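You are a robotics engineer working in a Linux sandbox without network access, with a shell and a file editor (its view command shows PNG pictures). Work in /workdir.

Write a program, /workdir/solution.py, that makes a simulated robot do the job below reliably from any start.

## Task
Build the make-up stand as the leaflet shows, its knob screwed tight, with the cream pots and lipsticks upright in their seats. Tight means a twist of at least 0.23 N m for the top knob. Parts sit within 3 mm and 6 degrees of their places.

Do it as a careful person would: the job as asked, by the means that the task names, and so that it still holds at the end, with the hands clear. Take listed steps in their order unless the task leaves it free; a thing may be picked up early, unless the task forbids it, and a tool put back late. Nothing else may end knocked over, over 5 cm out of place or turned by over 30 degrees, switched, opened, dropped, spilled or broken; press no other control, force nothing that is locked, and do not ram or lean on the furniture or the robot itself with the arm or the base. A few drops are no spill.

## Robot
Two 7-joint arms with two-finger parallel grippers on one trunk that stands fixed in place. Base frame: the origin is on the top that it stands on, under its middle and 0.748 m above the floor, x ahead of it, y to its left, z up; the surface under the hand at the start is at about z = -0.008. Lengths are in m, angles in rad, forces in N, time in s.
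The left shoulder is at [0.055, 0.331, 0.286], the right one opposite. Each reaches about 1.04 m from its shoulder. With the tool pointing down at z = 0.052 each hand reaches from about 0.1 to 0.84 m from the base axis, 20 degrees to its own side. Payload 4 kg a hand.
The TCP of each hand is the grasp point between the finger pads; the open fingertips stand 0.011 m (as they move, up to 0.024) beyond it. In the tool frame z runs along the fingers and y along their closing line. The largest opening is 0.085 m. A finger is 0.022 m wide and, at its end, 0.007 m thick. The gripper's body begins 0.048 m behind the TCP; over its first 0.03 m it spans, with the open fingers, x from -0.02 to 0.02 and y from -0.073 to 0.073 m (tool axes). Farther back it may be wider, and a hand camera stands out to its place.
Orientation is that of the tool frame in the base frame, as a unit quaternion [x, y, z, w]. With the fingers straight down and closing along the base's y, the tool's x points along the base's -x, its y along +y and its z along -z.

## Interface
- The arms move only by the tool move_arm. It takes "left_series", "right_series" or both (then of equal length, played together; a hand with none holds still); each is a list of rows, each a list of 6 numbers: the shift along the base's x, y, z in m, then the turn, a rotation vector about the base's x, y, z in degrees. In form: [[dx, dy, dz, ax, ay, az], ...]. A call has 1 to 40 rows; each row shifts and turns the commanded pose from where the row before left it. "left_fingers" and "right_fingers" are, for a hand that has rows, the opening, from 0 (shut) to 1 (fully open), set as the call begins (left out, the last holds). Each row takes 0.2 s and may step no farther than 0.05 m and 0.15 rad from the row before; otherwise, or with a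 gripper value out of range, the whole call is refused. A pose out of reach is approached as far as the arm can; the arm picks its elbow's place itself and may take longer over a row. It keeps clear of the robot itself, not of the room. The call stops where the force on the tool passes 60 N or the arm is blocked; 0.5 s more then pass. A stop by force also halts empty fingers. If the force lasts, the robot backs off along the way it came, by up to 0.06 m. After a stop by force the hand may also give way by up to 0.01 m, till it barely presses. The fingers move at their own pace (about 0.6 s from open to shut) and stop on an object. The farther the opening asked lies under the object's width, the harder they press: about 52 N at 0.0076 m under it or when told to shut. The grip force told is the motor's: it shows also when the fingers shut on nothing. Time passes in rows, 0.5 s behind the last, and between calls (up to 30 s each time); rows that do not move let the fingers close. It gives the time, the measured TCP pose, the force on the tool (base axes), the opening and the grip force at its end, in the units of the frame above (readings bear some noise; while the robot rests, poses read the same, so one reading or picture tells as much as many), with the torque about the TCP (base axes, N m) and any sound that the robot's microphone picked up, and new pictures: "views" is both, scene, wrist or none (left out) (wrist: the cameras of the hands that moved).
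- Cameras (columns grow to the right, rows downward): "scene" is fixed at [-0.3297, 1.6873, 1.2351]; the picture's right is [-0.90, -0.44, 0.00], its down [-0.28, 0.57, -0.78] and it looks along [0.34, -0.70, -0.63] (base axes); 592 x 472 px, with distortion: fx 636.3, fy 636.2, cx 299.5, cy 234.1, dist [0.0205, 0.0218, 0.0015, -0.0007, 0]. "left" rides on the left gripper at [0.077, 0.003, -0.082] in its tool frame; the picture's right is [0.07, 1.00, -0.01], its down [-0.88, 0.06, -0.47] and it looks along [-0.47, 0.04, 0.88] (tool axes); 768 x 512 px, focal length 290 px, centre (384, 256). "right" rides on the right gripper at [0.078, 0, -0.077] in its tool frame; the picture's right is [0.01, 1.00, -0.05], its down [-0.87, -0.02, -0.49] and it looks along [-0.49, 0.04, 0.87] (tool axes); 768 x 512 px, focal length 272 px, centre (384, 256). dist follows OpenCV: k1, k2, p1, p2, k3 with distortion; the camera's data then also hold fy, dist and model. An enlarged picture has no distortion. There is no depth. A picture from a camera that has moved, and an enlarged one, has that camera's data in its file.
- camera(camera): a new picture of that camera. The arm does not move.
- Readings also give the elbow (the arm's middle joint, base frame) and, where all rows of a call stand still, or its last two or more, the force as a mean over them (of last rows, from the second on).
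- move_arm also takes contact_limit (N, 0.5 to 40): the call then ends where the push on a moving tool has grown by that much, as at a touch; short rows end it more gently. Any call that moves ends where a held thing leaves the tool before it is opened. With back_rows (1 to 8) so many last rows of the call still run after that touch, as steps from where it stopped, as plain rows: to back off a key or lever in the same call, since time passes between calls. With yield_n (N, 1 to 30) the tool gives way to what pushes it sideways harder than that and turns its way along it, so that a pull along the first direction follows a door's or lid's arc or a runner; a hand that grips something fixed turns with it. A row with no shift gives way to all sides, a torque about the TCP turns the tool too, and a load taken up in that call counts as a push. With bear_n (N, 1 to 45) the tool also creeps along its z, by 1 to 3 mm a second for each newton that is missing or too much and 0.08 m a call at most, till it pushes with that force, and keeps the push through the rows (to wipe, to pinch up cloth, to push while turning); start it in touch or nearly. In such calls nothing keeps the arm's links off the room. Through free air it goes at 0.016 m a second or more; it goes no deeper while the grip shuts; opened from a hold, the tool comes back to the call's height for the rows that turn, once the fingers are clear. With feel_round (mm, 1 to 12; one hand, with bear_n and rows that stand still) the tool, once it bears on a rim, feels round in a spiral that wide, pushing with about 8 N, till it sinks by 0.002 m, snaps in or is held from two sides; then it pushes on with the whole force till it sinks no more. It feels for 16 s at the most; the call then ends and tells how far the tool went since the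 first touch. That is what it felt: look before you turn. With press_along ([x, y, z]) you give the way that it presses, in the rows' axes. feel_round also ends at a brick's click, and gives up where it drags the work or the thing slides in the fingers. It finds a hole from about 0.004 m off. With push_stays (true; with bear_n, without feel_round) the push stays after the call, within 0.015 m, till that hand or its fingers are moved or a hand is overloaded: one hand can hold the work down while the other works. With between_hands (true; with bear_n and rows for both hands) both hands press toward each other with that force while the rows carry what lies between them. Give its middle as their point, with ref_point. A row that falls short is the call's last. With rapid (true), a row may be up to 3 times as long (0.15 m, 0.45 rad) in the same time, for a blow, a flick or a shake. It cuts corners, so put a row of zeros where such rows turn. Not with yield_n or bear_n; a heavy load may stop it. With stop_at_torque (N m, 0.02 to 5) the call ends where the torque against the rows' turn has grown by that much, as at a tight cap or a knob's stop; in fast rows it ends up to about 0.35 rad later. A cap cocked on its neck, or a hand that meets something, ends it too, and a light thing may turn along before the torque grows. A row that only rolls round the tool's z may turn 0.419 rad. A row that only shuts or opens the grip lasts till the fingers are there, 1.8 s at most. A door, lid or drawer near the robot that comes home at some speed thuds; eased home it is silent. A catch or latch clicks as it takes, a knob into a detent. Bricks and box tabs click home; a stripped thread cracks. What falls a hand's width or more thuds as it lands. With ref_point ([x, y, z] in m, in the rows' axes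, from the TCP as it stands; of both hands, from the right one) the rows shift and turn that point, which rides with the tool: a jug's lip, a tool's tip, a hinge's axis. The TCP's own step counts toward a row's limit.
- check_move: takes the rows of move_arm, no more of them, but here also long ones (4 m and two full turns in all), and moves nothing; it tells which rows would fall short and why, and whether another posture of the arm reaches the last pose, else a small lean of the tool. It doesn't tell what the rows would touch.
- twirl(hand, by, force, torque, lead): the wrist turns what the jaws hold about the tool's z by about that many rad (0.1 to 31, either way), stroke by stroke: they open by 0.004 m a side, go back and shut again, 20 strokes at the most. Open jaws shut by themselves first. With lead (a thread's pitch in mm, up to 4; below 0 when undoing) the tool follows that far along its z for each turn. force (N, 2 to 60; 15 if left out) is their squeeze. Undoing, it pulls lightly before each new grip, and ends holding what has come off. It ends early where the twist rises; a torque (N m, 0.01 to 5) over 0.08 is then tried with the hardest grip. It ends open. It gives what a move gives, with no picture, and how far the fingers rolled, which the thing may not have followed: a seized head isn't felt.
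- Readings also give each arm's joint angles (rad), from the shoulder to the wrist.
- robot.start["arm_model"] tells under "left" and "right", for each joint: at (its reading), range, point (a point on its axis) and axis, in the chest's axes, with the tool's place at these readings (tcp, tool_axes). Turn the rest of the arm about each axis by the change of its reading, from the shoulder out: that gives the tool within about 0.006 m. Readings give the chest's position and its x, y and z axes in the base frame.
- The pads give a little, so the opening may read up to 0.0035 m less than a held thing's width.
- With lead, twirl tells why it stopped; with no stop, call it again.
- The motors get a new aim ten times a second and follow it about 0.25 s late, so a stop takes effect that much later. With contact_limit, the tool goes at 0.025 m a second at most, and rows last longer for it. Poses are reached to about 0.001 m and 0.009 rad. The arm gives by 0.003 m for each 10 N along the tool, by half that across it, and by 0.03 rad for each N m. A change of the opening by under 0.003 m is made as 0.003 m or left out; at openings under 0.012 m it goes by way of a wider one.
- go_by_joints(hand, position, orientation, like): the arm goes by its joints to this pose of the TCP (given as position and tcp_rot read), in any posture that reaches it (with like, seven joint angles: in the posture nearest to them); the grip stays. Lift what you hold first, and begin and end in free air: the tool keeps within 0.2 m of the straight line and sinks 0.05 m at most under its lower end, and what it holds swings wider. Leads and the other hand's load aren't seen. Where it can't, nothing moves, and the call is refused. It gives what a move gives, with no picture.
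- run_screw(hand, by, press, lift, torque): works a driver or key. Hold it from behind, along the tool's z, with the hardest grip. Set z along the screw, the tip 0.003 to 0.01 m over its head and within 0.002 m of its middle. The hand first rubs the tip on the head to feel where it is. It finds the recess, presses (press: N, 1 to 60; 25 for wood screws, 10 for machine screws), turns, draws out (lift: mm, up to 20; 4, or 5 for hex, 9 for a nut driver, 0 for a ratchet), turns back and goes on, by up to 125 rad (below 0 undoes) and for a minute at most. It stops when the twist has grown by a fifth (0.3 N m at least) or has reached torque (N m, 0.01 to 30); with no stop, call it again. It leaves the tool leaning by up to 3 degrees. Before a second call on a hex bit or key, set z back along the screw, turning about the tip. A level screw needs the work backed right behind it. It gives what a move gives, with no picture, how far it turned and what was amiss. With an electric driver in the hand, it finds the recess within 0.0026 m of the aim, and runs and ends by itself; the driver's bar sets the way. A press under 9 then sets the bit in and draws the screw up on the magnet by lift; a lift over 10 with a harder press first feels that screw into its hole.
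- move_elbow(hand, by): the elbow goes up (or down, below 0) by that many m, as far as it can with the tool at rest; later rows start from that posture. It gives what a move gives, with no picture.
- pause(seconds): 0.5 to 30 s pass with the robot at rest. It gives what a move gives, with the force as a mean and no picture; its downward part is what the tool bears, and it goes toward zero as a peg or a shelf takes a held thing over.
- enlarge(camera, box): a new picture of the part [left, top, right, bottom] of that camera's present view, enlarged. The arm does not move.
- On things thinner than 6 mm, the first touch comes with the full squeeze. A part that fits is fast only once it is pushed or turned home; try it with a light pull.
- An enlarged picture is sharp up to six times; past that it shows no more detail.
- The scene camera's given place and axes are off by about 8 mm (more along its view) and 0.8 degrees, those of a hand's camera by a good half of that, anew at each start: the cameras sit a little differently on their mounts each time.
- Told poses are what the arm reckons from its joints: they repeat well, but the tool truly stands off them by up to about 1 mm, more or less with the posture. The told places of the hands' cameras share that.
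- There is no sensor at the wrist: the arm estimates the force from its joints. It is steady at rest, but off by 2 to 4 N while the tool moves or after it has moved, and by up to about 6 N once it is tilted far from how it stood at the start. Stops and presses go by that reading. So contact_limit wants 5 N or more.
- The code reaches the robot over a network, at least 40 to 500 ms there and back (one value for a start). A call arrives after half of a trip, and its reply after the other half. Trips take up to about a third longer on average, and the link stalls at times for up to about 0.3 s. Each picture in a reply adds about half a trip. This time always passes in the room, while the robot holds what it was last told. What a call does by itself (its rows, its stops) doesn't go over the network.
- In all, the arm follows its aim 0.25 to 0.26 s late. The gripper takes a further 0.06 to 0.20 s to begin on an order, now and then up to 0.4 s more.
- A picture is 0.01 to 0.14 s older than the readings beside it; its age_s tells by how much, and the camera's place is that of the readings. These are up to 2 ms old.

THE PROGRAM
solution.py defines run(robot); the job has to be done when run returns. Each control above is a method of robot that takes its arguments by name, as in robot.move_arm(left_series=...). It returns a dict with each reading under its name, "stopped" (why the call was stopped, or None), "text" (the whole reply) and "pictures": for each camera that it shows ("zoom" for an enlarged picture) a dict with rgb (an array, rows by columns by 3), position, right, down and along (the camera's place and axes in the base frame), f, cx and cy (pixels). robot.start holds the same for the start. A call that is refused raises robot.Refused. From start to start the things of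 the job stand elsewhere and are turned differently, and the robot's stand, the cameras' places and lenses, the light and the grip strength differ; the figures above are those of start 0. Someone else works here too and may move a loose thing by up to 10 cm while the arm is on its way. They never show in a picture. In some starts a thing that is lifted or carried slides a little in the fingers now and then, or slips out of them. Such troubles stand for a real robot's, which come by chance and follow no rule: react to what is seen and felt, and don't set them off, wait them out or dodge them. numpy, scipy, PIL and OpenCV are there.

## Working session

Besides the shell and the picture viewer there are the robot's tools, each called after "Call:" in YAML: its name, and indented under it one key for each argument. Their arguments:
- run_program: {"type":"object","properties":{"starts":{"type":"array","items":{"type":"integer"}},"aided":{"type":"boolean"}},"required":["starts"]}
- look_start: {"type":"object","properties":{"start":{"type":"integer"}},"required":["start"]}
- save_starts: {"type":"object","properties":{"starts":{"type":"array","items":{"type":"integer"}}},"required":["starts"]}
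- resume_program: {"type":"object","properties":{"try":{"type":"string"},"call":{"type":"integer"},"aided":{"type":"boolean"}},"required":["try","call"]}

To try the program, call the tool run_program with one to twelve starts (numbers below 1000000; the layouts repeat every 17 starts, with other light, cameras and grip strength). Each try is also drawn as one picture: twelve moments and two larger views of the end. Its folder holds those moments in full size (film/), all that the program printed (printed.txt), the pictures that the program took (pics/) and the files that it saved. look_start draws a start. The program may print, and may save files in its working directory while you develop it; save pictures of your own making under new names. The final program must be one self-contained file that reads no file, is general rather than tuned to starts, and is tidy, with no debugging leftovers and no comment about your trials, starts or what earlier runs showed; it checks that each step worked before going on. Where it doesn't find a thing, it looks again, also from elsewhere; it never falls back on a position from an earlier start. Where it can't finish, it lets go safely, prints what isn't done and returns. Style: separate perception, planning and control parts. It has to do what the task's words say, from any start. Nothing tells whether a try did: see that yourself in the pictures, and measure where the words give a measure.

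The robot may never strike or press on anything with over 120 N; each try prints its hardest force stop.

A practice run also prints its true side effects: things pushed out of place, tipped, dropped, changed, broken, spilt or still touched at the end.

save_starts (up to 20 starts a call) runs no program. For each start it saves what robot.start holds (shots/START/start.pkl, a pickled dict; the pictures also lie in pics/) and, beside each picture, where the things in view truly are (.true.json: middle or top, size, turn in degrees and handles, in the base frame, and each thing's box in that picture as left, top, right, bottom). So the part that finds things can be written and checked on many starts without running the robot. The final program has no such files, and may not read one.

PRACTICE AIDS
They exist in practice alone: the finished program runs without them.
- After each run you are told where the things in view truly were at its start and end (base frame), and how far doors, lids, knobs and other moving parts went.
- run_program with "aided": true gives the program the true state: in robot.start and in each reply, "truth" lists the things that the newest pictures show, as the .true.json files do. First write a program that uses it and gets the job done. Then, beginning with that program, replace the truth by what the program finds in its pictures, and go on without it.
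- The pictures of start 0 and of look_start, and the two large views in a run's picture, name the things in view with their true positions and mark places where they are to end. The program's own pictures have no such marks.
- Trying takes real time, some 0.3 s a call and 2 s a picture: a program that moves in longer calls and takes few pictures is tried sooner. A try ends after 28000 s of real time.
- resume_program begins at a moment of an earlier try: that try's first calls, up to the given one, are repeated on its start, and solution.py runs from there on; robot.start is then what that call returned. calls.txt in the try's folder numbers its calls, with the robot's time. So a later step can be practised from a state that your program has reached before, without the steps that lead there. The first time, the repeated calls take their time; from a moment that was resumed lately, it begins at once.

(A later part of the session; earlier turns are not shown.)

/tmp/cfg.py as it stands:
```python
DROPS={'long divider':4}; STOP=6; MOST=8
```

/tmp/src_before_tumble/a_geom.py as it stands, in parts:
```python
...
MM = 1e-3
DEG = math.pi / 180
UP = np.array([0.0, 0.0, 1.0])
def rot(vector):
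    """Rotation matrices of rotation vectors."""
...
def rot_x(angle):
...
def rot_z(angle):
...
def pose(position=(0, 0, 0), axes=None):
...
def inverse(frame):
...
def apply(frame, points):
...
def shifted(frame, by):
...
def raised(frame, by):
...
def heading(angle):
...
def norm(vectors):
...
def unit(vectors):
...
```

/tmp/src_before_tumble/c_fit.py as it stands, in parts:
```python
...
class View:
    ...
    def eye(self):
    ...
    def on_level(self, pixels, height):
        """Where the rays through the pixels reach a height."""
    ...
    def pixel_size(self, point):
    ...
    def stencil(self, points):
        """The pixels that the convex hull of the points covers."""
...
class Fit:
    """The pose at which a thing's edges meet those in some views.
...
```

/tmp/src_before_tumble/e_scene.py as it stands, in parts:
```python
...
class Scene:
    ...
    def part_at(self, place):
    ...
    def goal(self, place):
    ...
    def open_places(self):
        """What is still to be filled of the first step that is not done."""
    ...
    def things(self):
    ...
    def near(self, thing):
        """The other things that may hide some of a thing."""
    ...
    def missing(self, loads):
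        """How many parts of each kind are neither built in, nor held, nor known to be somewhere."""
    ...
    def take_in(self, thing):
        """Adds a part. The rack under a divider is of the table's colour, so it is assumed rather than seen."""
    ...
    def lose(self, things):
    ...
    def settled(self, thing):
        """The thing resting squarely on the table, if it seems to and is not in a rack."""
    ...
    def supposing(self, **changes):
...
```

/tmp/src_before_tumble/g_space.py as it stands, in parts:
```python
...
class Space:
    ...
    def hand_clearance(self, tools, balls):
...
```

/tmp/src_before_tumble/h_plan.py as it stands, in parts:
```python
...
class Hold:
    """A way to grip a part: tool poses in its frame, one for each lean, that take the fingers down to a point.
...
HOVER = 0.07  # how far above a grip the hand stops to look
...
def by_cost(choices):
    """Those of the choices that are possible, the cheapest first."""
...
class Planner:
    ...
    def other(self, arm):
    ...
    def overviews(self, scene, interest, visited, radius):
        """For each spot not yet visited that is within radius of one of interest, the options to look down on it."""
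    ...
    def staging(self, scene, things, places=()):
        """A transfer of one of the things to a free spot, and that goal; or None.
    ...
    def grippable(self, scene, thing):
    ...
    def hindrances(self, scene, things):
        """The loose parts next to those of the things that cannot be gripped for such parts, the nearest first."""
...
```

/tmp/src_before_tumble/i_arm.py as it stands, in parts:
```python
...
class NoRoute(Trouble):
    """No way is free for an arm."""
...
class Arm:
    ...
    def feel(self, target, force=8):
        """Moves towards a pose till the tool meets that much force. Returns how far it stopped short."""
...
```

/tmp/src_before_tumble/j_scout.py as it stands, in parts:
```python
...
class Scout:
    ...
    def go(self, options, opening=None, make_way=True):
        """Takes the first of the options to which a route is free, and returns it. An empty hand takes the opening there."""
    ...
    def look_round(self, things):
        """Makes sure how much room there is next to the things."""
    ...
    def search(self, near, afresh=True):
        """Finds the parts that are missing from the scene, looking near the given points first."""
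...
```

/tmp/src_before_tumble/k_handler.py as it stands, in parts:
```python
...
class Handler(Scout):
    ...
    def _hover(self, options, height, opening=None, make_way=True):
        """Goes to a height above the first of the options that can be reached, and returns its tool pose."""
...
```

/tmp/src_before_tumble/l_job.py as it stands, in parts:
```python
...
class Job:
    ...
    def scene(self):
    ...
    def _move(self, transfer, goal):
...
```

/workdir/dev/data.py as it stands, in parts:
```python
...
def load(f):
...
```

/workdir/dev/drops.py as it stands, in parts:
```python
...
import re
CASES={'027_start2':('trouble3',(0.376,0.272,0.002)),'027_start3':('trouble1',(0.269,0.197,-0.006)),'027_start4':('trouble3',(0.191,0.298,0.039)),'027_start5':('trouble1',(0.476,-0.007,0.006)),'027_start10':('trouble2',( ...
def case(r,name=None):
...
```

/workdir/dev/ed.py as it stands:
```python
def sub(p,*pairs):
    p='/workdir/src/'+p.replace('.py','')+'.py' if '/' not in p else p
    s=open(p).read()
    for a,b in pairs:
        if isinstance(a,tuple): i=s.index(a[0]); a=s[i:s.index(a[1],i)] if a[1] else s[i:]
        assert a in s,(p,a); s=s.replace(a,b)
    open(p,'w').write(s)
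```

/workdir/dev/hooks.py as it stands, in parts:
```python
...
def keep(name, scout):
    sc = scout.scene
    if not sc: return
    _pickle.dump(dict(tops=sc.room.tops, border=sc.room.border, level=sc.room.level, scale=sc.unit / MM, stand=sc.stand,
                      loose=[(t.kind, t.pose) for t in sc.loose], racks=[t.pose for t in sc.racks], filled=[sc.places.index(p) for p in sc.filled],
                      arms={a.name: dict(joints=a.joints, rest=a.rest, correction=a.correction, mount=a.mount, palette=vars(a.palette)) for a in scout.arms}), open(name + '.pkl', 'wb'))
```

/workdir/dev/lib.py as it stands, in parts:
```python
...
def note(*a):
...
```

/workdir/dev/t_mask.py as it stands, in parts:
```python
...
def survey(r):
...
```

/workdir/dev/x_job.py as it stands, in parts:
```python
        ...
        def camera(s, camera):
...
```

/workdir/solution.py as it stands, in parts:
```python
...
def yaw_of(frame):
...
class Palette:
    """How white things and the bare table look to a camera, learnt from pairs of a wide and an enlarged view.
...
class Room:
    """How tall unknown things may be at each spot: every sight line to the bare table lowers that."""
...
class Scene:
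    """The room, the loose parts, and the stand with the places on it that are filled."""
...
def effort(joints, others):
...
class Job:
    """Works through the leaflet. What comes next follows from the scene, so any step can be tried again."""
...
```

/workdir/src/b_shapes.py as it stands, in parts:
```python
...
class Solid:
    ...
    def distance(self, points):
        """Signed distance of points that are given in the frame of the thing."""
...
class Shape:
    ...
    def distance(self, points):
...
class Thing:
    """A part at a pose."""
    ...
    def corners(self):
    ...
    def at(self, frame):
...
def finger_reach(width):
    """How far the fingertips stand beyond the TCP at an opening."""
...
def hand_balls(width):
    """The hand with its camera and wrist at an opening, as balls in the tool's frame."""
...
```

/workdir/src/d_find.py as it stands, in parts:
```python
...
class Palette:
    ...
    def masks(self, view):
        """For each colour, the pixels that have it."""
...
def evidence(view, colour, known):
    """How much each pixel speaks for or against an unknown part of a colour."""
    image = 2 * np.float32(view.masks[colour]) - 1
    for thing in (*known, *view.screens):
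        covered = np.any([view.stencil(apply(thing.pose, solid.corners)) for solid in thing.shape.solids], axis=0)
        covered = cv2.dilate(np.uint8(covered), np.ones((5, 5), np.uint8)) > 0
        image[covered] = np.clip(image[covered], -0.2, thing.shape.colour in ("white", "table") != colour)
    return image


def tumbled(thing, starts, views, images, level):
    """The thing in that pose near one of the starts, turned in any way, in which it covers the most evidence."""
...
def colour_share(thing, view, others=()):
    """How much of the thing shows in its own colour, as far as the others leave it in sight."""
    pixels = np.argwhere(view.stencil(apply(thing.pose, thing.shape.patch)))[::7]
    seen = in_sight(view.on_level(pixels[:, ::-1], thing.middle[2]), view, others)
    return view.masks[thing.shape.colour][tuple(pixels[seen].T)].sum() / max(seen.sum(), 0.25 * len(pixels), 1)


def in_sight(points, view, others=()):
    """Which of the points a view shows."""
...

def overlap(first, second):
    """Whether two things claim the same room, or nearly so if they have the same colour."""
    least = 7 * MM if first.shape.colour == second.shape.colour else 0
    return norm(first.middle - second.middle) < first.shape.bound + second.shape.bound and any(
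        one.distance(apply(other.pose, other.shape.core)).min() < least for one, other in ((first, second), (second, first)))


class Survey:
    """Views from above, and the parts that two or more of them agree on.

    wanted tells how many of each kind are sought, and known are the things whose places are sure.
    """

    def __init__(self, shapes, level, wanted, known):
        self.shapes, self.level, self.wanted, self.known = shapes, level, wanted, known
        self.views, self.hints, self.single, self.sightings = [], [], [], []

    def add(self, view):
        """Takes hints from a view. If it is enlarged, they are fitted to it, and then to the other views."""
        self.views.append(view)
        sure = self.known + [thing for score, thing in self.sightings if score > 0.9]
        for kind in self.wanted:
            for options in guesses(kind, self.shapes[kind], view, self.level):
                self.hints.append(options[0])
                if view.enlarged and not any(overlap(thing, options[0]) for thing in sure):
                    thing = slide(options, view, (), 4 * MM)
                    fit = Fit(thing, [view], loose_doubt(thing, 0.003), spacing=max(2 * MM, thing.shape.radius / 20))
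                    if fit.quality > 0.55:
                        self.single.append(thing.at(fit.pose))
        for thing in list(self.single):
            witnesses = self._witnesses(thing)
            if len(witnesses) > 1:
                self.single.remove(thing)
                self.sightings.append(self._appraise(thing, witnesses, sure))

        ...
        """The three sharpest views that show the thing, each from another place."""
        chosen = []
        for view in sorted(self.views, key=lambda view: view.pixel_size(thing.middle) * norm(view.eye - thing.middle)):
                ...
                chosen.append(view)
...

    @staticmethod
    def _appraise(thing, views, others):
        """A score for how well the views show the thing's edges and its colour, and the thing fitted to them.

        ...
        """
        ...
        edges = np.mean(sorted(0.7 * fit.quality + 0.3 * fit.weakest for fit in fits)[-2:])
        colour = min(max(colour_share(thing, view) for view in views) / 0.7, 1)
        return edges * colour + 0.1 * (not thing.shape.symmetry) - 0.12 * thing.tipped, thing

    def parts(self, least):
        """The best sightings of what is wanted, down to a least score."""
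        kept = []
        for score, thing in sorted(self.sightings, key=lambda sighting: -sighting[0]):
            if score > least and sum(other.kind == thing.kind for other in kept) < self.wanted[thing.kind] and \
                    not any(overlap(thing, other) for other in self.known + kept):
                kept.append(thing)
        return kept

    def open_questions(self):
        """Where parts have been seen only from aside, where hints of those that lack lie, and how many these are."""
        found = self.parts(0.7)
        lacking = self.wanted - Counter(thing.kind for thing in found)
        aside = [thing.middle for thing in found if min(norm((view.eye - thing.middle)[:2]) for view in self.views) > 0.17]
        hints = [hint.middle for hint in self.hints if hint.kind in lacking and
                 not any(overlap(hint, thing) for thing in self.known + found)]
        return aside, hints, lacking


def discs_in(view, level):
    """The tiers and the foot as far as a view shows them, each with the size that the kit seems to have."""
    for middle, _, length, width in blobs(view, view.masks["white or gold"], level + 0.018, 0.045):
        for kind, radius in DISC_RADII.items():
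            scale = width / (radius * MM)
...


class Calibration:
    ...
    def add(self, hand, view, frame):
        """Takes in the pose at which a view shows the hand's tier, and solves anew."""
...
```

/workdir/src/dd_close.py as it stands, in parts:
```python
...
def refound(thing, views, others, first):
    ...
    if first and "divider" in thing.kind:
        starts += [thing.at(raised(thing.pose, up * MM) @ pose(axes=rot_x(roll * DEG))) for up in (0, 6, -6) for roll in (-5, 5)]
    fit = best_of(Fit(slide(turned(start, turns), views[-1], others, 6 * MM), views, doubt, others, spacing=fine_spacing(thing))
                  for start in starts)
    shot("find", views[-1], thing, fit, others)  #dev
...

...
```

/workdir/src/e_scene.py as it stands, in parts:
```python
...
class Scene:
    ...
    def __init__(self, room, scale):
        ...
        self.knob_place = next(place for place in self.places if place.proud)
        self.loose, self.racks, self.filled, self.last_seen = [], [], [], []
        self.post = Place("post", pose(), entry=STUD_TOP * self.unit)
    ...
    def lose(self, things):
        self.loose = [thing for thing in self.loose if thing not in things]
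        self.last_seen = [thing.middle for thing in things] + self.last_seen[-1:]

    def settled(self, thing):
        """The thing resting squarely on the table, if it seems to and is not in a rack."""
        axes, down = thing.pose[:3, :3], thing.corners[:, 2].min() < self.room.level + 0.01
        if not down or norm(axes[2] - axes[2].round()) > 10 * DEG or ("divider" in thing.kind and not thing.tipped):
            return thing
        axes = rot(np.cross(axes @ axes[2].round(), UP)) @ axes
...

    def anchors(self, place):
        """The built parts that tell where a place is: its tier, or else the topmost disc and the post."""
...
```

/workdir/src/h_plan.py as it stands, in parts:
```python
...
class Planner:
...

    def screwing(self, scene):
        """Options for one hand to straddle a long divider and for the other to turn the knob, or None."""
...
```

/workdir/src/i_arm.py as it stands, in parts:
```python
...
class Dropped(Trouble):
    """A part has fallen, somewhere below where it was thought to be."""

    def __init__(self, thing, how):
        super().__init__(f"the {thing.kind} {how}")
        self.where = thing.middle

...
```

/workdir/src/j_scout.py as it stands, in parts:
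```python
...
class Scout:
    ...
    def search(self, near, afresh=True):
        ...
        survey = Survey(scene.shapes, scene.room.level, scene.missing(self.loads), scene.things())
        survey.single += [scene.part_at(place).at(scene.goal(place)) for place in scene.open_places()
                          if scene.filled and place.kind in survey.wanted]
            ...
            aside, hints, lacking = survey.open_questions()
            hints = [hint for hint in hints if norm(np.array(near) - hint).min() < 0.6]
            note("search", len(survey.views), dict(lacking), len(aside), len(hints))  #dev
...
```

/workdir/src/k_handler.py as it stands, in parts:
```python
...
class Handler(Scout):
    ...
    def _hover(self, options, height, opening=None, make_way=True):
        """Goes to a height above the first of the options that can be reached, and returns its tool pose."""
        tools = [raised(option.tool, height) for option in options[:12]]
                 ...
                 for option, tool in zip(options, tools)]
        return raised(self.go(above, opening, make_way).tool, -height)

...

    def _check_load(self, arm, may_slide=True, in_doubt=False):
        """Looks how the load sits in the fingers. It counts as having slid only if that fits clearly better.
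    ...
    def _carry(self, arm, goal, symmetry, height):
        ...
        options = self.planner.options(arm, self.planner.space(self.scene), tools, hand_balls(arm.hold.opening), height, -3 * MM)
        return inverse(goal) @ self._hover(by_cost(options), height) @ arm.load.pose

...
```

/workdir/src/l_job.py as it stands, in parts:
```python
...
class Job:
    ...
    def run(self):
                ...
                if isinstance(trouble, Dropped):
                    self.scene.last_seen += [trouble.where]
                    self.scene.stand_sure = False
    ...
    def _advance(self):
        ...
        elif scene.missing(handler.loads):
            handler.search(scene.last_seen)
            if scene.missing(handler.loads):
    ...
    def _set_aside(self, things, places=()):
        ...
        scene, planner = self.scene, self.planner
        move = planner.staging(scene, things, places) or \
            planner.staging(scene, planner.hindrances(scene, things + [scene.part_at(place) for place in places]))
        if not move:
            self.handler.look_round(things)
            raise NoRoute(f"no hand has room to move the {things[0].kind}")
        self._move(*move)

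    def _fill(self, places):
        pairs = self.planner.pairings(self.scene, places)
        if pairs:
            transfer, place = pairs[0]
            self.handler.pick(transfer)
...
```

View /tmp/m.png

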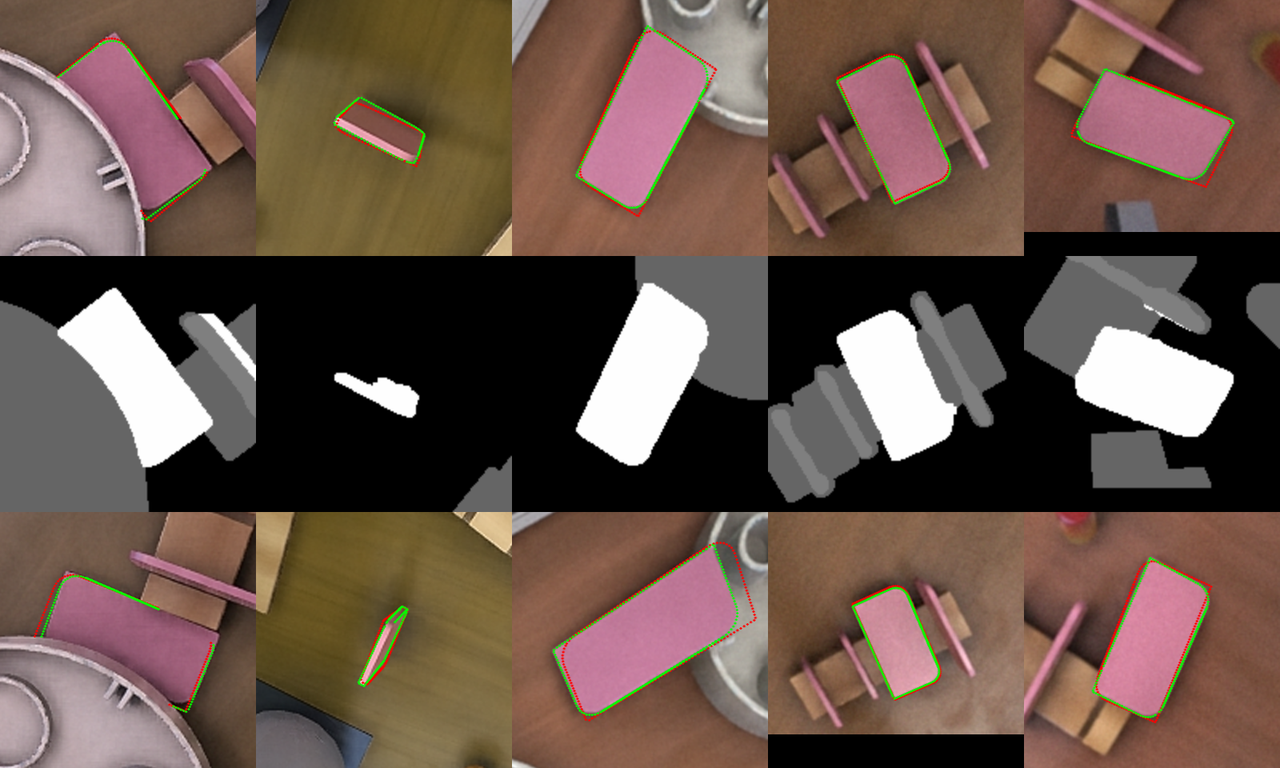

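```bash
cd /workdir && cat > dev/tmp.py <<'E'
from ed import sub
sub('d_find',
 ('''    image = 2 * np.float32(view.masks[colour]) - 1
''','''    image = 2 * np.float32(cv2.erode(view.masks[colour], np.ones((3, 3), np.uint8))) - 1
'''),
 ('''np.clip(image[covered], -0.2, thing.shape.colour in ("white", "table") != colour)''','''np.clip(image[covered], -0.2, thing.shape.colour in {"white", "table"} - {colour})'''),
 (('def overlap','class Survey'),'''def overlap(first, second):
    """Whether two parts claim the same room, or nearly so if they have the same colour."""
    least = 7 * MM if first.shape.colour == second.shape.colour else 0
    return "rack" not in (first.kind, second.kind) and norm(first.middle - second.middle) < first.shape.bound + second.shape.bound and any(
        one.distance(apply(other.pose, other.shape.core)).min() < least for one, other in ((first, second), (second, first)))


'''),
 ('''        self.views, self.hints, self.single, self.sightings = [], [], [], []
''','''        self.views, self.hints, self.single, self.strays, self.sightings = [], [], [], [], []
'''),
 (('''        for thing in list(self.single):''','''    @staticmethod
    def _appraise'''),'''        self._confirm(sure)
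        if view.enlarged and sum(self.lacking().values()) <= 2:
            self._try_strays(view)
            self._confirm(sure)

    def _try_strays(self, view):
        """Takes patches of colour that nothing accounts for as parts that may lie in any way."""
        known = self.known + self.parts(0.7)
        for kind in self.lacking():
            shape = self.shapes[kind]
            _, _, sizes, centres = cv2.connectedComponentsWithStats(np.uint8(evidence(view, shape.colour, known) > 0))
            shares = sizes[:, cv2.CC_STAT_AREA] * (view.pixel_size(np.r_[view.eye[:2], self.level]) / shape.bound) ** 2
            for index in [index for index in np.argsort(-shares) if 0.1 < shares[index] < 6][:4]:
                ray = view.on_level(centres[index], self.level + np.geomspace(0.004, 0.18, 12)[:, None])
                self.strays.append((kind, ray))
        waiting, self.strays = self.strays, []
        for kind, ray in waiting:
            views = self._witnesses(ray[:9], self.views)
            if len(views) < 2:
                self.strays.append((kind, ray))
            elif kind in self.lacking():
                thing = Thing(kind, self.shapes[kind], pose())
                thing = tumbled(thing, ray, views, [evidence(each, thing.shape.colour, known) for each in views], self.level)
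                for each in (thing, thing.at(thing.pose @ thing.shape.flip)):
                    self.single.append(each.at(Fit(each, views, [0.01] * 3 + [0.3] * 3, known, 5 * MM).pose))

    def _confirm(self, sure):
        for thing in list(self.single):
            witnesses = self._witnesses(thing.corners[::7], [view for view in self.views if colour_share(thing, view, sure) > 0.35])
            if len(witnesses) > 1:
                self.single.remove(thing)
                self.sightings.append(self._appraise(thing, witnesses, sure))

    @staticmethod
    def _witnesses(points, views):
        """The three sharpest of the views that show the points, each from another place."""
        chosen, middle = [], points.mean(0)
        for view in sorted(views, key=lambda view: view.pixel_size(middle) * norm(view.eye - middle)):
            if len(chosen) < 3 and all(norm(view.eye - other.eye) > 0.04 for other in chosen) and in_sight(points, view).mean() > 0.8:
                chosen.append(view)
        return chosen

'''),
 ('max(colour_share(thing, view) for view in views)','max(colour_share(thing, view, others) for view in views)'),
 (('    def parts(self','def discs_in'),'''    def parts(self, least):
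        """The best sightings of what is wanted, down to a least score. One that clearly lies tipped may touch other parts."""
        kept = []
        for score, thing in sorted(self.sightings, key=lambda sighting: -sighting[0]):
            within = 0.012 if thing.tipped and score > 0.7 else np.inf
            if score > least and sum(other.kind == thing.kind for other in kept) < self.wanted[thing.kind] and \\
                    not any(norm(thing.middle - other.middle) < within and overlap(thing, other) for other in self.known + kept):
                kept.append(thing)
        return kept

    def lacking(self, least=0.7):
        return self.wanted - Counter(thing.kind for thing in self.parts(least))

    def open_questions(self):
        """Where parts have been seen only from aside, and where hints of those that lack lie."""
        found, lacking = self.parts(0.7), self.lacking()
        aside = [thing.middle for thing in found if min(norm((view.eye - thing.middle)[:2]) for view in self.views) > 0.17]
        hints = [hint.middle for hint in self.hints if hint.kind in lacking and
                 not any(overlap(hint, thing) for thing in self.known + found)]
        return aside, hints


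'''),
 ('''    pixels = np.argwhere(view.stencil(apply(thing.pose, thing.shape.patch)))[::7]
''','''    pixels = np.argwhere(view.stencil(apply(thing.pose, thing.shape.patch))[::2, ::2]) * 2
'''))
sub('dd_close',
 ('''        starts += [thing.at(raised(thing.pose, up * MM) @ pose(axes=rot_x(roll * DEG))) for up in (0, 6, -6) for roll in (-5, 5)]
''','''        starts += [thing.at(raised(thing.pose, up * MM) @ pose(axes=rot_x(roll * DEG))) for up in (0, 6, -6) for roll in (-5, 5)]
        starts += [thing.at(thing.pose @ thing.shape.flip)] * thing.tipped
'''))
sub('e_scene',
 ('''        """The thing resting squarely on the table, if it seems to and is not in a rack."""''','''        """The thing resting squarely on the table, if it seems to. A divider does so only on its face."""'''),
 ('''("divider" in thing.kind and not thing.tipped):
            return thing''','''("divider" in thing.kind and abs(axes[2, 1]) < 0.5):
            return thing'''),
 ('''        self.loose, self.racks, self.filled, self.last_seen = [], [], [], []''','''        self.loose, self.racks, self.filled, self.last_seen = [], [], [], []'''),
 ('''        self.last_seen = [thing.middle for thing in things] + self.last_seen[-1:]''','''        self.last_seen = things + self.last_seen[-1:]'''))
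sub('i_arm',
 ('''    """A part has fallen, somewhere below where it was thought to be."""''','''    """A part has fallen, somewhere below where it was thought to be."""'''),
 ('self.where = thing.middle','self.thing = thing'))
sub('j_scout',
 (('''        survey.single += [scene.part_at''','''            hints = [hint for hint in hints'''),'''        likely = scene.last_seen + [scene.part_at(place).at(scene.goal(place)) for place in scene.open_places() if scene.filled]
        survey.single += [thing for thing in likely if thing.kind in survey.wanted]
        for looks in range(40):
            for _, view in self.overviews[len(survey.views):]:
                survey.add(view)
            (aside, hints), lacking = survey.open_questions(), survey.lacking(0.7 if looks < (10 if afresh else 30) else 0.52)
'''))
sub('l_job',('self.scene.last_seen += [trouble.where]','self.scene.last_seen += [trouble.thing]'),
 ('handler.search(scene.last_seen)','handler.search([thing.middle for thing in scene.last_seen])'))
E
cd dev && python tmp.py && cat t_det.py && grep -n "last_seen" ../src/*
```

```text
from t_mask import *
from scipy.optimize import least_squares
# calibrate the survey views from truth so that detection can be tested
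def calibrated(s):
    f='/workdir/dev/svcal%d.pkl'%s
    V=survey(SURVEYS[s]); sc,z,T=true_things(s)
    st=pickle.load(open('shots/%d/start.pkl'%s,'rb'))
    for v in V:
        h=v.h; mount=inverse(pose(st[h+'_position'],Rotation.from_quat(st[h+'_tcp_rot']).as_matrix()))@told_camera(st['pictures'][h])
        v.screens=[Thing('hand',hand_shape(.0136,.002),v.camera@inverse(mount))]
    if not os.path.exists(f):
        C={}
        for h in('left','right'):
            obs=[]
            for v in V:
                if v.h!=h or not v.zoom: continue
                for t in T:
                    if 'tier' in t.kind and v.shows(v.project(t.corners)).all():
                        ft=Fit(t,[v],[.01]*3+[.02]*3,start=slide([t],v,(),.016).pose)
                        if ft.quality>.7: obs.append((v.camera,inverse(v.camera)@ft.pose,t.pose))
            def res(x):
                X=pose(x[:3],rot(x[3:6])); r=[]
                for Cm,O,W in obs:
                    M=Cm@X@O; r.append(np.r_[(M[:3,3]-W[:3,3])/.7e-3,rotvec(M[:3,:3]@W[:3,:3].T)/5e-3])
                return np.r_[np.ravel(r),x/.006]
            o=least_squares(res,np.zeros(6),loss='soft_l1'); C[h]=pose(o.x[:3],rot(o.x[3:])); print(s,h,len(obs),o.x*1e3,np.abs(o.fun).mean())
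        pickle.dump(C,open(f,'wb'))
    C=pickle.load(open(f,'rb'))
    for v in V: v.camera=v.camera@C[v.h]
    P={h:Palette([v for v in V if v.h==h and not v.zoom],z) for h in('left','right')}
    for v in V: v.masks=P[v.h].masks(v)
    return V,sc,z,T
COUNTS={'foot':1,'large tier':1,'small tier':1,'long divider':4,'short divider':4,'sleeve':1,'pot':4,'lipstick':4,'knob':1}
if __name__=='__main__':
  for s in map(int,sys.argv[1:]):
    V,sc,z,T=calibrated(s); K=kit_shapes(sc); t0=time.time()
    S=Survey(K,z,{k:n+2 for k,n in COUNTS.items()},[])
    for v in V: S.add(v)
    Q={id(t):q for q,t in S.sightings}; F=[(Q[id(t)],t) for t in S.parts(.4)]
    print(s,'%.1fs'%(time.time()-t0),' || '.join(k[:7]+': '+' '.join('%.2f%s%s'%(q,'L' if tilt_of(t.pose)>.5 else '','T' if any(x.kind==k and norm(x.middle-t.middle)<.008 for x in T) else '') for q,t in F if t.kind==k and q>.3) for k in COUNTS))
../src/e_scene.py:43:        self.loose, self.racks, self.filled, self.last_seen = [], [], [], []
../src/e_scene.py:92:        self.last_seen = things + self.last_seen[-1:]
../src/j_scout.py:157:        likely = scene.last_seen + [scene.part_at(place).at(scene.goal(place)) for place in scene.open_places() if scene.filled]
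../src/l_job.py:29:                    self.scene.last_seen += [trouble.thing]
../src/l_job.py:48:            handler.search([thing.middle for thing in scene.last_seen])
```

```bash
cd /workdir && cat > dev/tmp.py <<'E'
from ed import sub
sub('d_find',
 ('views = self._witnesses(ray[:9], self.views)','views = self._witnesses(ray[:9])'),
 ('[view for view in self.views if colour_share(thing, view, sure) > 0.35])','lambda view: colour_share(thing, view, sure) > 0.35)'),
 (('''    @staticmethod
    def _witnesses''','''    @staticmethod
    def _appraise'''),'''    def _witnesses(self, points, suits=bool):
        """The three sharpest suitable views that show the points, each from another place."""
        chosen, middle = [], points.mean(0)
        for view in sorted(self.views, key=lambda view: view.pixel_size(middle) * norm(view.eye - middle)):
            if len(chosen) < 3 and all(norm(view.eye - other.eye) > 0.04 for other in chosen) and \\
                    in_sight(points, view).mean() > 0.8 and suits(view):
                chosen.append(view)
        return chosen

'''))
sub('e_scene',
 (('''        axes, down = thing.pose''','    def anchors'),'''        axes = thing.pose[:3, :3]
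        if norm(axes[2] - axes[2].round()) > 10 * DEG or ("divider" in thing.kind and abs(axes[2, 1]) < 0.5):
            return thing
        axes = rot(np.cross(axes @ axes[2].round(), UP)) @ axes
        resting = thing.at(pose((*thing.middle[:2], self.room.level)) @ thing.shape.resting(axes))
        return resting if thing.middle[2] < resting.middle[2] + 5 * MM else thing

'''))
sub('h_plan',
 ('''    def screwing(self, scene):''','''    def shove(self, scene, thing):
        """Options for shut fingers to get behind a thing, and the shift by which they can push it into the open; or None."""
        space, core, balls = self.space(scene, but=thing), apply(thing.pose, thing.shape.core), hand_balls(0.0)

        def room(shifts):
            return min((other.distance(core + np.reshape(shifts, (-1, 1, 3))).min() for other in scene.near(thing)), default=1)

        choices = []
        for turn in np.radians(range(0, 360, 15)):
            shifts = np.linspace(0, 0.06, 7)[:, None] * heading(turn)
            if room(shifts) < min(room(shifts[0]), 0) - MM:
                continue
            behind, aside, below = ((thing.corners - thing.middle) @ rot_z(turn)).min(0)
            gain = self.grippable(scene.supposing(loose=[other for other in scene.loose if other is not thing]),
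                                  thing.at(shifted(thing.pose, shifts[5]))) + 20 * min(room(shifts[5]), 0.05)
            for side in (0, 0.7, -0.7):
                lowest = thing.middle + rot_z(turn) @ [behind - 0.016, side * aside, below + 1.5 * MM]
                tools = np.vstack([Hold(lowest, turn + yaw * DEG, 0.0, (-30, 0, 30), beyond=0).grasps for yaw in range(0, 360, 90)])
                tools = tools[np.all([space.hand_clearance(shifted(tools, shift), balls) > 0 for shift in shifts], axis=0)]
                options = by_cost(option for arm in self.arms for option in self.options(arm, space, tools, balls, HOVER, 0))
                choices += [(option.cost + abs(side) - 2 * gain, options, shifts[-1]) for option in options[:1]]
        return min(choices, key=lambda choice: choice[0])[1:] if choices else None

    def screwing(self, scene):'''))
sub('k_handler',
 ('''    def _check_load(self''','''    def shove(self, thing, options, shift):
        """Pushes a thing along with shut fingers."""
        option = self._hover(options, HOVER, 0.0)
        note("SHOVE", option.arm.name, thing.kind, shift)  #dev
        self.scene.lose([thing])
        option.arm.feel(option.tool)
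        option.arm.feel(shifted(option.tool, shift))
        option.arm.feel(shifted(option.arm.pose, 0.008 * (UP - unit(shift))))

    def _check_load(self'''),
 ('''that can be reached, and returns its tool pose."""''','''that can be reached, and returns that option."""'''),
 ('''        return raised(self.go(above, opening, make_way).tool, -height)''','''        taken = self.go(above, opening, make_way)
        return taken._replace(tool=raised(taken.tool, -height))'''),
 ('self._hover(by_cost(options), height) @ arm.load.pose','self._hover(by_cost(options), height).tool @ arm.load.pose'))
sub('l_job',
 (('''        move = planner.staging(scene, things, places) or''','    def _fill'),'''        move = planner.staging(scene, things, places)
        for thing in things:
            if not move and thing.tipped and (shove := planner.shove(scene, thing)):
                return self.handler.shove(thing, *shove)
        move = move or planner.staging(scene, planner.hindrances(scene, things + [scene.part_at(place) for place in places]))
        if not move:
            self.handler.look_round(things)
            raise NoRoute(f"no hand has room to move the {things[0].kind}")
        return self._move(*move)

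'''))
E
cd dev && python tmp.py && cat > t_stray.py <<'E'
from drops import *
for r,(n,p) in list(CASES.items()):
    if len(sys.argv)>1 and r not in sys.argv: continue
    s,V=case(r); sc=s.scene; p=np.array(p); t0=time.time()
    S=Survey(sc.shapes,sc.room.level,sc.missing([]),sc.things())
    for v in V:
        S.add(v)
        if v.enlarged and not S.lacking(): break
    print(r,len(S.views),'%.1fs'%(time.time()-t0),'level %.4f'%sc.room.level,[(float(round(q,2)),((t.middle-p)*1e3).round()) for q,t in S.sightings if q>.4])
    for t in S.parts(.52):
        u=sc.settled(t); print('   ',t.pose[2,:3],u is not t,((u.middle-p)*1e3).round(1)); sc.take_in(u); t0=time.time()
        if u not in sc.loose: continue
        m=s.planner.staging(sc,[u],sc.open_places()); print('    staging',m and (round(m[0].cost,1),m[0].hold.width,m[1][2,:3].round()),'%.1fs'%(time.time()-t0)); t0=time.time()
        h=s.planner.shove(sc,u); print('    shove',h and (len(h[0]),round(h[0][0].cost,1),h[1]@u.pose[:3,:3],apply(inverse(u.pose),apply(h[0][0].tool,UP*.024))),'%.1fs'%(time.time()-t0))
E
sed -i "s/'027_start2':('trouble3',(0.376,0.272,0.002))/'027_start2':('trouble2',(0.212,0.576,0.027))/" drops.py; python t_stray.py
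```

```text
027_start2 4 0.3s level -0.0005 [(0.88, array([ 164., -304.,  -25.])), (0.87, array([ 164., -304.,  -24.]))]
    [ 0.014  1.    -0.005] True [ 163.7 -303.6  -25.5]
    staging None 0.6s
    shove (2, np.float64(2.1), array([ 0.043, -0.   ,  0.042]), array([-0.045, -0.   , -0.021])) 0.6s
027_start3 4 0.4s level -0.0084 [(0.71, array([-1.,  0.,  0.])), (0.66, array([-0.,  0.,  1.]))]
    [-0.009  0.999  0.047] True [-1.   0.4 -0.3]
    staging None 0.4s
    shove None 0.3s
027_start4 4 3.6s level -0.0025 [(0.59, array([-1.,  0.,  1.])), (0.79, array([-1.,  0.,  1.])), (0.59, array([-1.,  0.,  1.])), (0.78, array([-1.,  0.,  1.]))]
    [-0.999  0.04  -0.012] False [-0.7  0.   0.7]
    staging (np.float64(1.5), np.float64(0.0038077100175297972), array([0., 0., 1.])) 0.7s
    shove (4, np.float64(1.3), array([ 0.001,  0.015, -0.058]), array([ 0.033, -0.011,  0.057])) 3.5s
027_start5 4 3.7s level -0.0088 [(0.69, array([ 1., -2.,  1.])), (0.87, array([ 1., -2.,  1.])), (0.69, array([ 1., -2.,  1.])), (0.87, array([ 1., -2.,  1.])), (0.41, array([ 96., 183.,  31.]))]
    [ 0.246  0.968 -0.052] False [ 0.6 -1.6  0.8]
    staging (np.float64(2.8), np.float64(0.04206736107847452), array([-1.,  0.,  0.])) 2.3s
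    shove (8, np.float64(1.0), array([-0.018,  0.008,  0.057]), array([ 0.014, -0.012, -0.025])) 1.1s
027_start10 4 0.3s level -0.0063 [(0.87, array([0., 0., 3.]))]
    [ 0.022  1.    -0.021] False [0.1 0.2 2.9]
    staging None 0.5s
    shove (8, np.float64(0.1), array([-0.055,  0.002,  0.023]), array([ 0.056,  0.002, -0.003])) 0.6s
027_start11 6 0.3s level -0.0080 [(0.88, array([-1.,  0.,  1.])), (0.88, array([-0.,  0., -0.]))]
    [-0.168  0.985 -0.036] False [-0.4  0.2 -0.2]
    staging (np.float64(4.1), np.float64(0.04040289503812775), array([0., 1., 0.])) 5.5s
    shove (6, np.float64(1.4), array([-0.018, -0.001,  0.057]), array([ 0.043,  0.004, -0.016])) 0.9s
```

```bash
cd /workdir && cat > dev/tmp.py <<'E'
from ed import sub
sub('h_plan',
 ('''"""Options for shut fingers to get behind a thing, and the shift by which they can push it into the open; or None."""''',
  '''"""Options for shut fingers to come down behind or on a thing, and a shift that slides it into the open; or None."""'''),
 (('''            for side in (0, 0.7, -0.7):''','''                tools = np.vstack([Hold(lowest'''),'''            for ahead, side in itertools.product((behind - 0.016, -0.6 * behind), (0, 0.6, -0.6)):
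                lowest = thing.middle + rot_z(turn) @ [ahead, side * aside, below + 1.5 * MM]
'''),
 ('''                tools = tools[np.all([space.hand_clearance(shifted(tools, shift), balls) > 0 for shift in shifts], axis=0)]
                options = by_cost(option for arm in self.arms for option in self.options(arm, space, tools, balls, HOVER, 0))
                choices += [(option.cost + abs(side) - 2 * gain, options, shifts[-1]) for option in options[:1]]
''','''                tools = tools[np.all([space.hand_clearance(shifted(tools, shift), balls) > 0 for shift in shifts], axis=0)]
                if len(tools) and (ahead < 0 or norm((core - lowest)[:, :2]).min() < 8 * MM):
                    options = by_cost(option._replace(cost=option.cost + norm(option.tool[:2, 2])) for arm in self.arms
                                      for option in self.options(arm, space, tools, balls, HOVER, 0))
                    choices += [(option.cost + abs(side) - 2 * gain, options, shifts[-1]) for option in options[:1]]
'''))
sub('k_handler',
 (('''    def shove(self''','''    def _check_load'''),'''    def shove(self, thing, options, shift):
        """Slides a thing along with shut fingers, which push it from behind or else bear on it."""
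        _, arm, tool, _ = self._hover(options, HOVER, 0.0)
        note("SHOVE", arm.name, thing.kind, shift, apply(inverse(thing.pose), apply(tool, UP * .024)))  #dev
        self.scene.lose([thing])
        on_top = (apply(tool, UP * finger_reach(0)) - thing.middle) @ shift > 0
        arm.feel(raised(tool, -3 * MM * on_top))
        for way in [-2 * MM * UP] * int(on_top) + [shift, 0.008 * (UP - unit(shift))]:
            arm.feel(shifted(arm.pose, way), 15)

'''))
E
cd dev && python tmp.py && sed -i "s/'027_start2':('trouble2'/'027_start2':('trouble3'/" drops.py; python t_stray.py 027_start2 027_start3 027_start10; ls x_*; grep -n "TROUBLE" ../runs/027_start3/log.txt | head -2; grep -n "DROPPING" ../runs/027_start3/log.txt; sed -n '1,3p;150,153p' ../runs/027_start3/calls.txt | cut -c1-100
```

```text
027_start2 4 0.1s level -0.0005 []
027_start3 4 0.4s level -0.0084 [(0.71, array([-1.,  0.,  0.])), (0.66, array([-0.,  0.,  1.]))]
    [-0.009  0.999  0.047] True [-1.   0.4 -0.3]
    staging None 0.5s
    shove (2, np.float64(2.2), array([ 0.06 ,  0.   , -0.003]), array([ 0.028, -0.   ,  0.036])) 0.4s
027_start10 4 0.3s level -0.0063 [(0.87, array([0., 0., 3.]))]
    [ 0.022  1.    -0.021] False [0.1 0.2 2.9]
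    staging None 0.6s
    shove (8, np.float64(0.3), array([-0.055,  0.002,  0.023]), array([ 0.056, -0.003, -0.003])) 1.2s
x_base.py
x_close.py
x_drop.py
x_explore.py
x_grip.py
x_hand.py
x_job.py
x_manip.py
x_manip2.py
x_manip3.py
x_manip4.py
x_survey.py
167: 269.9  37.8 TROUBLE the long divider slipped out of the fingers
215: 358.0  45.3 TROUBLE a long divider is nowhere to be seen
165: 268.6  37.8 DROPPING long divider [0.247 0.172 0.195]
1 1.4 s move_arm
2 3.3 s move_arm
3 3.5 s camera
150 273.6 s move_arm
151 273.8 s camera
152 276.4 s go_by_joints
153 276.6 s camera
```

```bash
cd /workdir && grep TROUBLE runs/027_start2/log.txt | head -4; cat dev/x_base.py; grep -n " 269.9\| 270\.\| 271\." runs/027_start3/calls.txt; cat dev/build.py
```

```text
 200.7  34.5 TROUBLE a foot is no longer where it was
 320.1  48.4 TROUBLE the long divider slipped out of the fingers
 396.0  53.7 TROUBLE the long divider slipped out of the fingers
 469.5  59.9 TROUBLE a long divider is nowhere to be seen
import time,pickle
np.set_printoptions(precision=3,suppress=True,linewidth=200)
LOG=open('log.txt','w')
def log(*a): print(*a,file=LOG,flush=True)
class H:
    def __init__(s,robot,name):
        d=robot.start; s.robot=robot; s.name=name
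        s.kin=Kinematics(d['arm_model'][name],pose(d['chest position'],np.array(d['chest axes']).T)); s.read(d); s.cmd=s.T.copy()
    def read(s,r):
        h=s.name; s.T=pose(r[h+'_position'],Rotation.from_quat(r[h+'_tcp_rot']).as_matrix()); s.q=np.array(r[h+'_joint angles']); s.w=r[h+'_width']; s.F=np.array(r[h+'_wrist_force']); s.r=r
        return r
    def rep(s,tag,T):
        r=s.r; log(tag,s.name,r['time_s'],'err',(s.T-T)[:3,3]*1e3,(rotvec(s.T[:3,:3]@T[:3,:3].T)*1e3).round(0),'F',s.F,r[s.name+'_moment'],'w',s.w,r[s.name+'_gripper_force'],r['stopped'],[l for l in r['text'].split('\n') if not l.startswith(('left_','right_','chest','time','head','left joints','right joints'))])
    def swing(s,T):
        for sw in (0,.25,-.25,.5,-.5):
            q,ok=s.kin.solve(T[None],sw)
            if ok[0] and s.kin.margins(q).min()>.1: break
        else: log('NO IK',T[:3,3],q); return False
        try: s.read(s.robot.go_by_joints(hand=s.name,position=list(T[:3,3]),orientation=list(Rotation.from_matrix(T[:3,:3]).as_quat()),like=list(q[0])))
        except s.robot.Refused as e:
            log('REFUSED',e); return False
        s.cmd=T.copy(); s.rep('swing',T); return True
    def go(s,T,step=.04,still=0,fingers=None,**k):
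        d=T[:3,3]-s.cmd[:3,3]; w=rotvec(T[:3,:3]@s.cmd[:3,:3].T)
        n=int(max(1,np.ceil(norm(d)/step),np.ceil(norm(w)/.14)))
        if fingers is not None: k[s.name+'_fingers']=min(1,fingers/.085)
        r=s.read(s.robot.move_arm(**{s.name+'_series':[list(map(float,np.r_[d/n,np.degrees(w)/n]))]*n+[[0]*6]*still},**k))
        s.cmd=s.T.copy() if r['stopped'] or gap(s.T,T)[0]>.004 else T.copy(); s.rep('go',T); return r
    def grip(s,w): return s.go(s.cmd,fingers=w,still=1)
    def shot(s,tag,c=None,r=None):
        p=s.robot.camera(camera=s.name)['pictures'][s.name]
        SH.append(dict(p,tag=tag+'_full',hand=s.name,T=s.T,w=s.w))
        if c is not None: s.zoom(tag,c,r,p)
        return p
    def zoom(s,tag,c,r,p):
        X=np.array(c)+np.array(list(itertools.product([-1,1],repeat=3)))*r-p['position']; z=X@p['along']
        u=p['cx']+p['f']*(X@p['right'])/z; v=p['cy']+p['f']*(X@p['down'])/z
        box=[int(max(0,u.min())),int(max(0,v.min())),int(min(768,u.max())),int(min(512,v.max()))]
        SH.append(dict(s.robot.enlarge(camera=s.name,box=box)['pictures']['zoom'],tag=tag,hand=s.name,T=s.T,w=s.w))
    def view(s,c,yaw,lean,dist,off=8):
        R=tool_axes(yaw*DEG,lean*DEG)
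        return pose(np.array(c)-R@(np.array([.078,0,-.08])+dist*np.array([-math.sin(off*DEG),0,math.cos(off*DEG)])),R)
SH=[]
def save(): pickle.dump(SH,open('shots.pkl','wb'))
148:148 269.9 s move_arm
import glob,sys,re
src=''.join(open(f).read() for f in sorted(glob.glob('/workdir/src/*.py'))).rstrip('\n')+'\n'
if 'final' in sys.argv:
    src=''.join(l for l in src.splitlines(True) if not l.rstrip().endswith('#dev'))
else:
    src+=open('/workdir/dev/hooks.py').read()+''.join(open(f).read() for f in sys.argv[1:])
compile(src,'solution.py','exec'); open('/workdir/solution.py','w').write(src); print(src.count('\n'),'lines')
```

```bash
cd /workdir && cat > dev/x_resume.py <<'E'
_init0 = Job.__init__
def _init(self, robot):
    run, name = RESUME; d = _pickle.load(open(f'/workdir/runs/{run}/{name}.pkl', 'rb'))
    st = _pickle.load(open('/workdir/shots/%d/start.pkl' % (int(run.split('start')[1].split('_')[0]) % 17), 'rb'))
    robot.start['arm_model'] = st['arm_model']; robot.start['pictures'] = {h: robot.camera(camera=h)['pictures'][h] for h in ('left', 'right')}
    _init0(self, robot); s = self.handler
    room = Room(d['level'], s.free); room.tops, room.border = d['tops'], d['border']; sc = s.scene = Scene(room, d['scale'])
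    sc.loose = [Thing(k, sc.shapes[k], p) for k, p in d['loose']]; sc.racks = [Thing('rack', sc.shapes['rack'], p) for p in d['racks']]
    sc.filled = [sc.places[i] for i in d['filled']]; sc.stand = d['stand']; sc.post_yaw = yaw_of(sc.stand)
    for a in s.arms:
        e = d['arms'][a.name]; a.rest, a.correction = e['rest'], e['correction']; a.palette = Palette.__new__(Palette); vars(a.palette).update(e['palette'])
    a = max(s.arms, key=lambda a: effort(a.joints, a.rest))
    sc.last_seen = [Thing(k, sc.shapes[k], p) for k, p in d.get('last', [('rack', a.pose)])]
    self.explored = True; self.sited = bool(sc.filled); self.tight = len(sc.filled) > 17
Job.__init__ = _init
E
sed -i "s/racks=\[t.pose for t in sc.racks\],/racks=[t.pose for t in sc.racks], last=[(t.kind, t.pose) for t in sc.last_seen],/" dev/hooks.py
cat > dev/resume.py <<'E'
# python dev/resume.py 027_start3 trouble1 [cfg text] -> builds solution.py and prints the call to resume from
import sys,re,os
run,name=sys.argv[1:3]; T=[float(l[:6]) for l in open(f'/workdir/runs/{run}/log.txt') if 'TROUBLE' in l]
t=T[int(name[7:])-1] if name!='scene' else [float(l[:6]) for l in open(f'/workdir/runs/{run}/log.txt') if 'SITE' in l][0]
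n=max(int(l.split()[0]) for l in open(f'/workdir/runs/{run}/calls.txt') if float(l.split()[1])<=t+.01)
open('/tmp/cfg.py','w').write(f'RESUME={(run,name)!r}; DROPS={{}}; STOP=99\n'+' '.join(sys.argv[3:])+'\n')
os.system('cd /workdir && python dev/build.py /tmp/cfg.py dev/x_job.py dev/x_drop.py dev/x_resume.py'); print('call',n)
E
python dev/resume.py 027_start3 trouble1 "STOP=6"
```

```text
2724 lines
call 148
```

Call:
resume_program:
  try: "027_start3"
  call: 148
  aided: true

```text
start 3: the program ran to its end; ended at 805 s after 329 calls; force stops 0; side effects: none; picture: runs/028_start3/film.png
truly, at the start (base frame, m): stand foot middle [0.264, 0.111, 0.081], turned -16.0 degrees; large tier middle [0.489, 0.365, 0.008], turned -94.0 degrees; small tier middle [0.453, -0.255, 0.008], turned 160.0 degrees; square sleeve middle [0.25, -0.072, 0.032], turned -90.0 degrees; long divider middle [0.264, 0.36, 0.019], turned 15.0 degrees; long divider middle [0.274, 0.322, 0.019], turned 15.0 degrees; long divider middle [0.284, 0.285, 0.019], turned 15.0 degrees; long divider middle [0.293, 0.247, 0.019], turned 15.0 degrees; short divider middle [0.25, -0.156, 0.015], turned 18.0 degrees; short divider middle [0.253, -0.196, 0.015], turned 18.0 degrees; short divider middle [0.274, -0.23, 0.015], turned 18.0 degrees; short divider middle [0.286, -0.267, 0.015], turned 18.0 degrees; cream pot middle [0.468, 0.176, 0.012], turned -96.0 degrees; lipstick middle [0.35, -0.036, 0.03], turned -159.0 degrees; cream pot middle [0.154, 0.305, 0.012], turned -91.0 degrees; lipstick middle [0.409, 0.011, 0.03], turned -59.0 degrees
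truly, at the end (base frame, m): stand foot middle [0.28, 0.08, 0.081], turned -1.0 degrees; large tier middle [0.28, 0.08, 0.027], turned -91.0 degrees; small tier middle [0.453, -0.255, 0.008], turned 160.0 degrees; square sleeve middle [0.25, -0.072, 0.032], turned -90.0 degrees; long divider middle [0.279, 0.022, 0.038], turned -91.0 degrees; long divider middle [0.34, 0.079, 0.038], turned -1.0 degrees; long divider middle [0.282, 0.14, 0.038], turned 89.0 degrees; long divider middle [0.221, 0.082, 0.038], turned -1.0 degrees; short divider middle [0.25, -0.156, 0.015], turned 18.0 degrees; short divider middle [0.253, -0.196, 0.015], turned 18.0 degrees; short divider middle [0.274, -0.23, 0.015], turned 18.0 degrees; short divider middle [0.286, -0.267, 0.015], turned 18.0 degrees; cream pot middle [0.468, 0.176, 0.012], turned -96.0 degrees; lipstick middle [0.35, -0.036, 0.03], turned -159.0 degrees; cream pot middle [0.152, 0.308, 0.012], turned -95.0 degrees; lipstick middle [0.409, 0.011, 0.03], turned -59.0 degrees
Trying again: the long divider slipped out of the fingers.
t 773 cpu 44 rss 330
```

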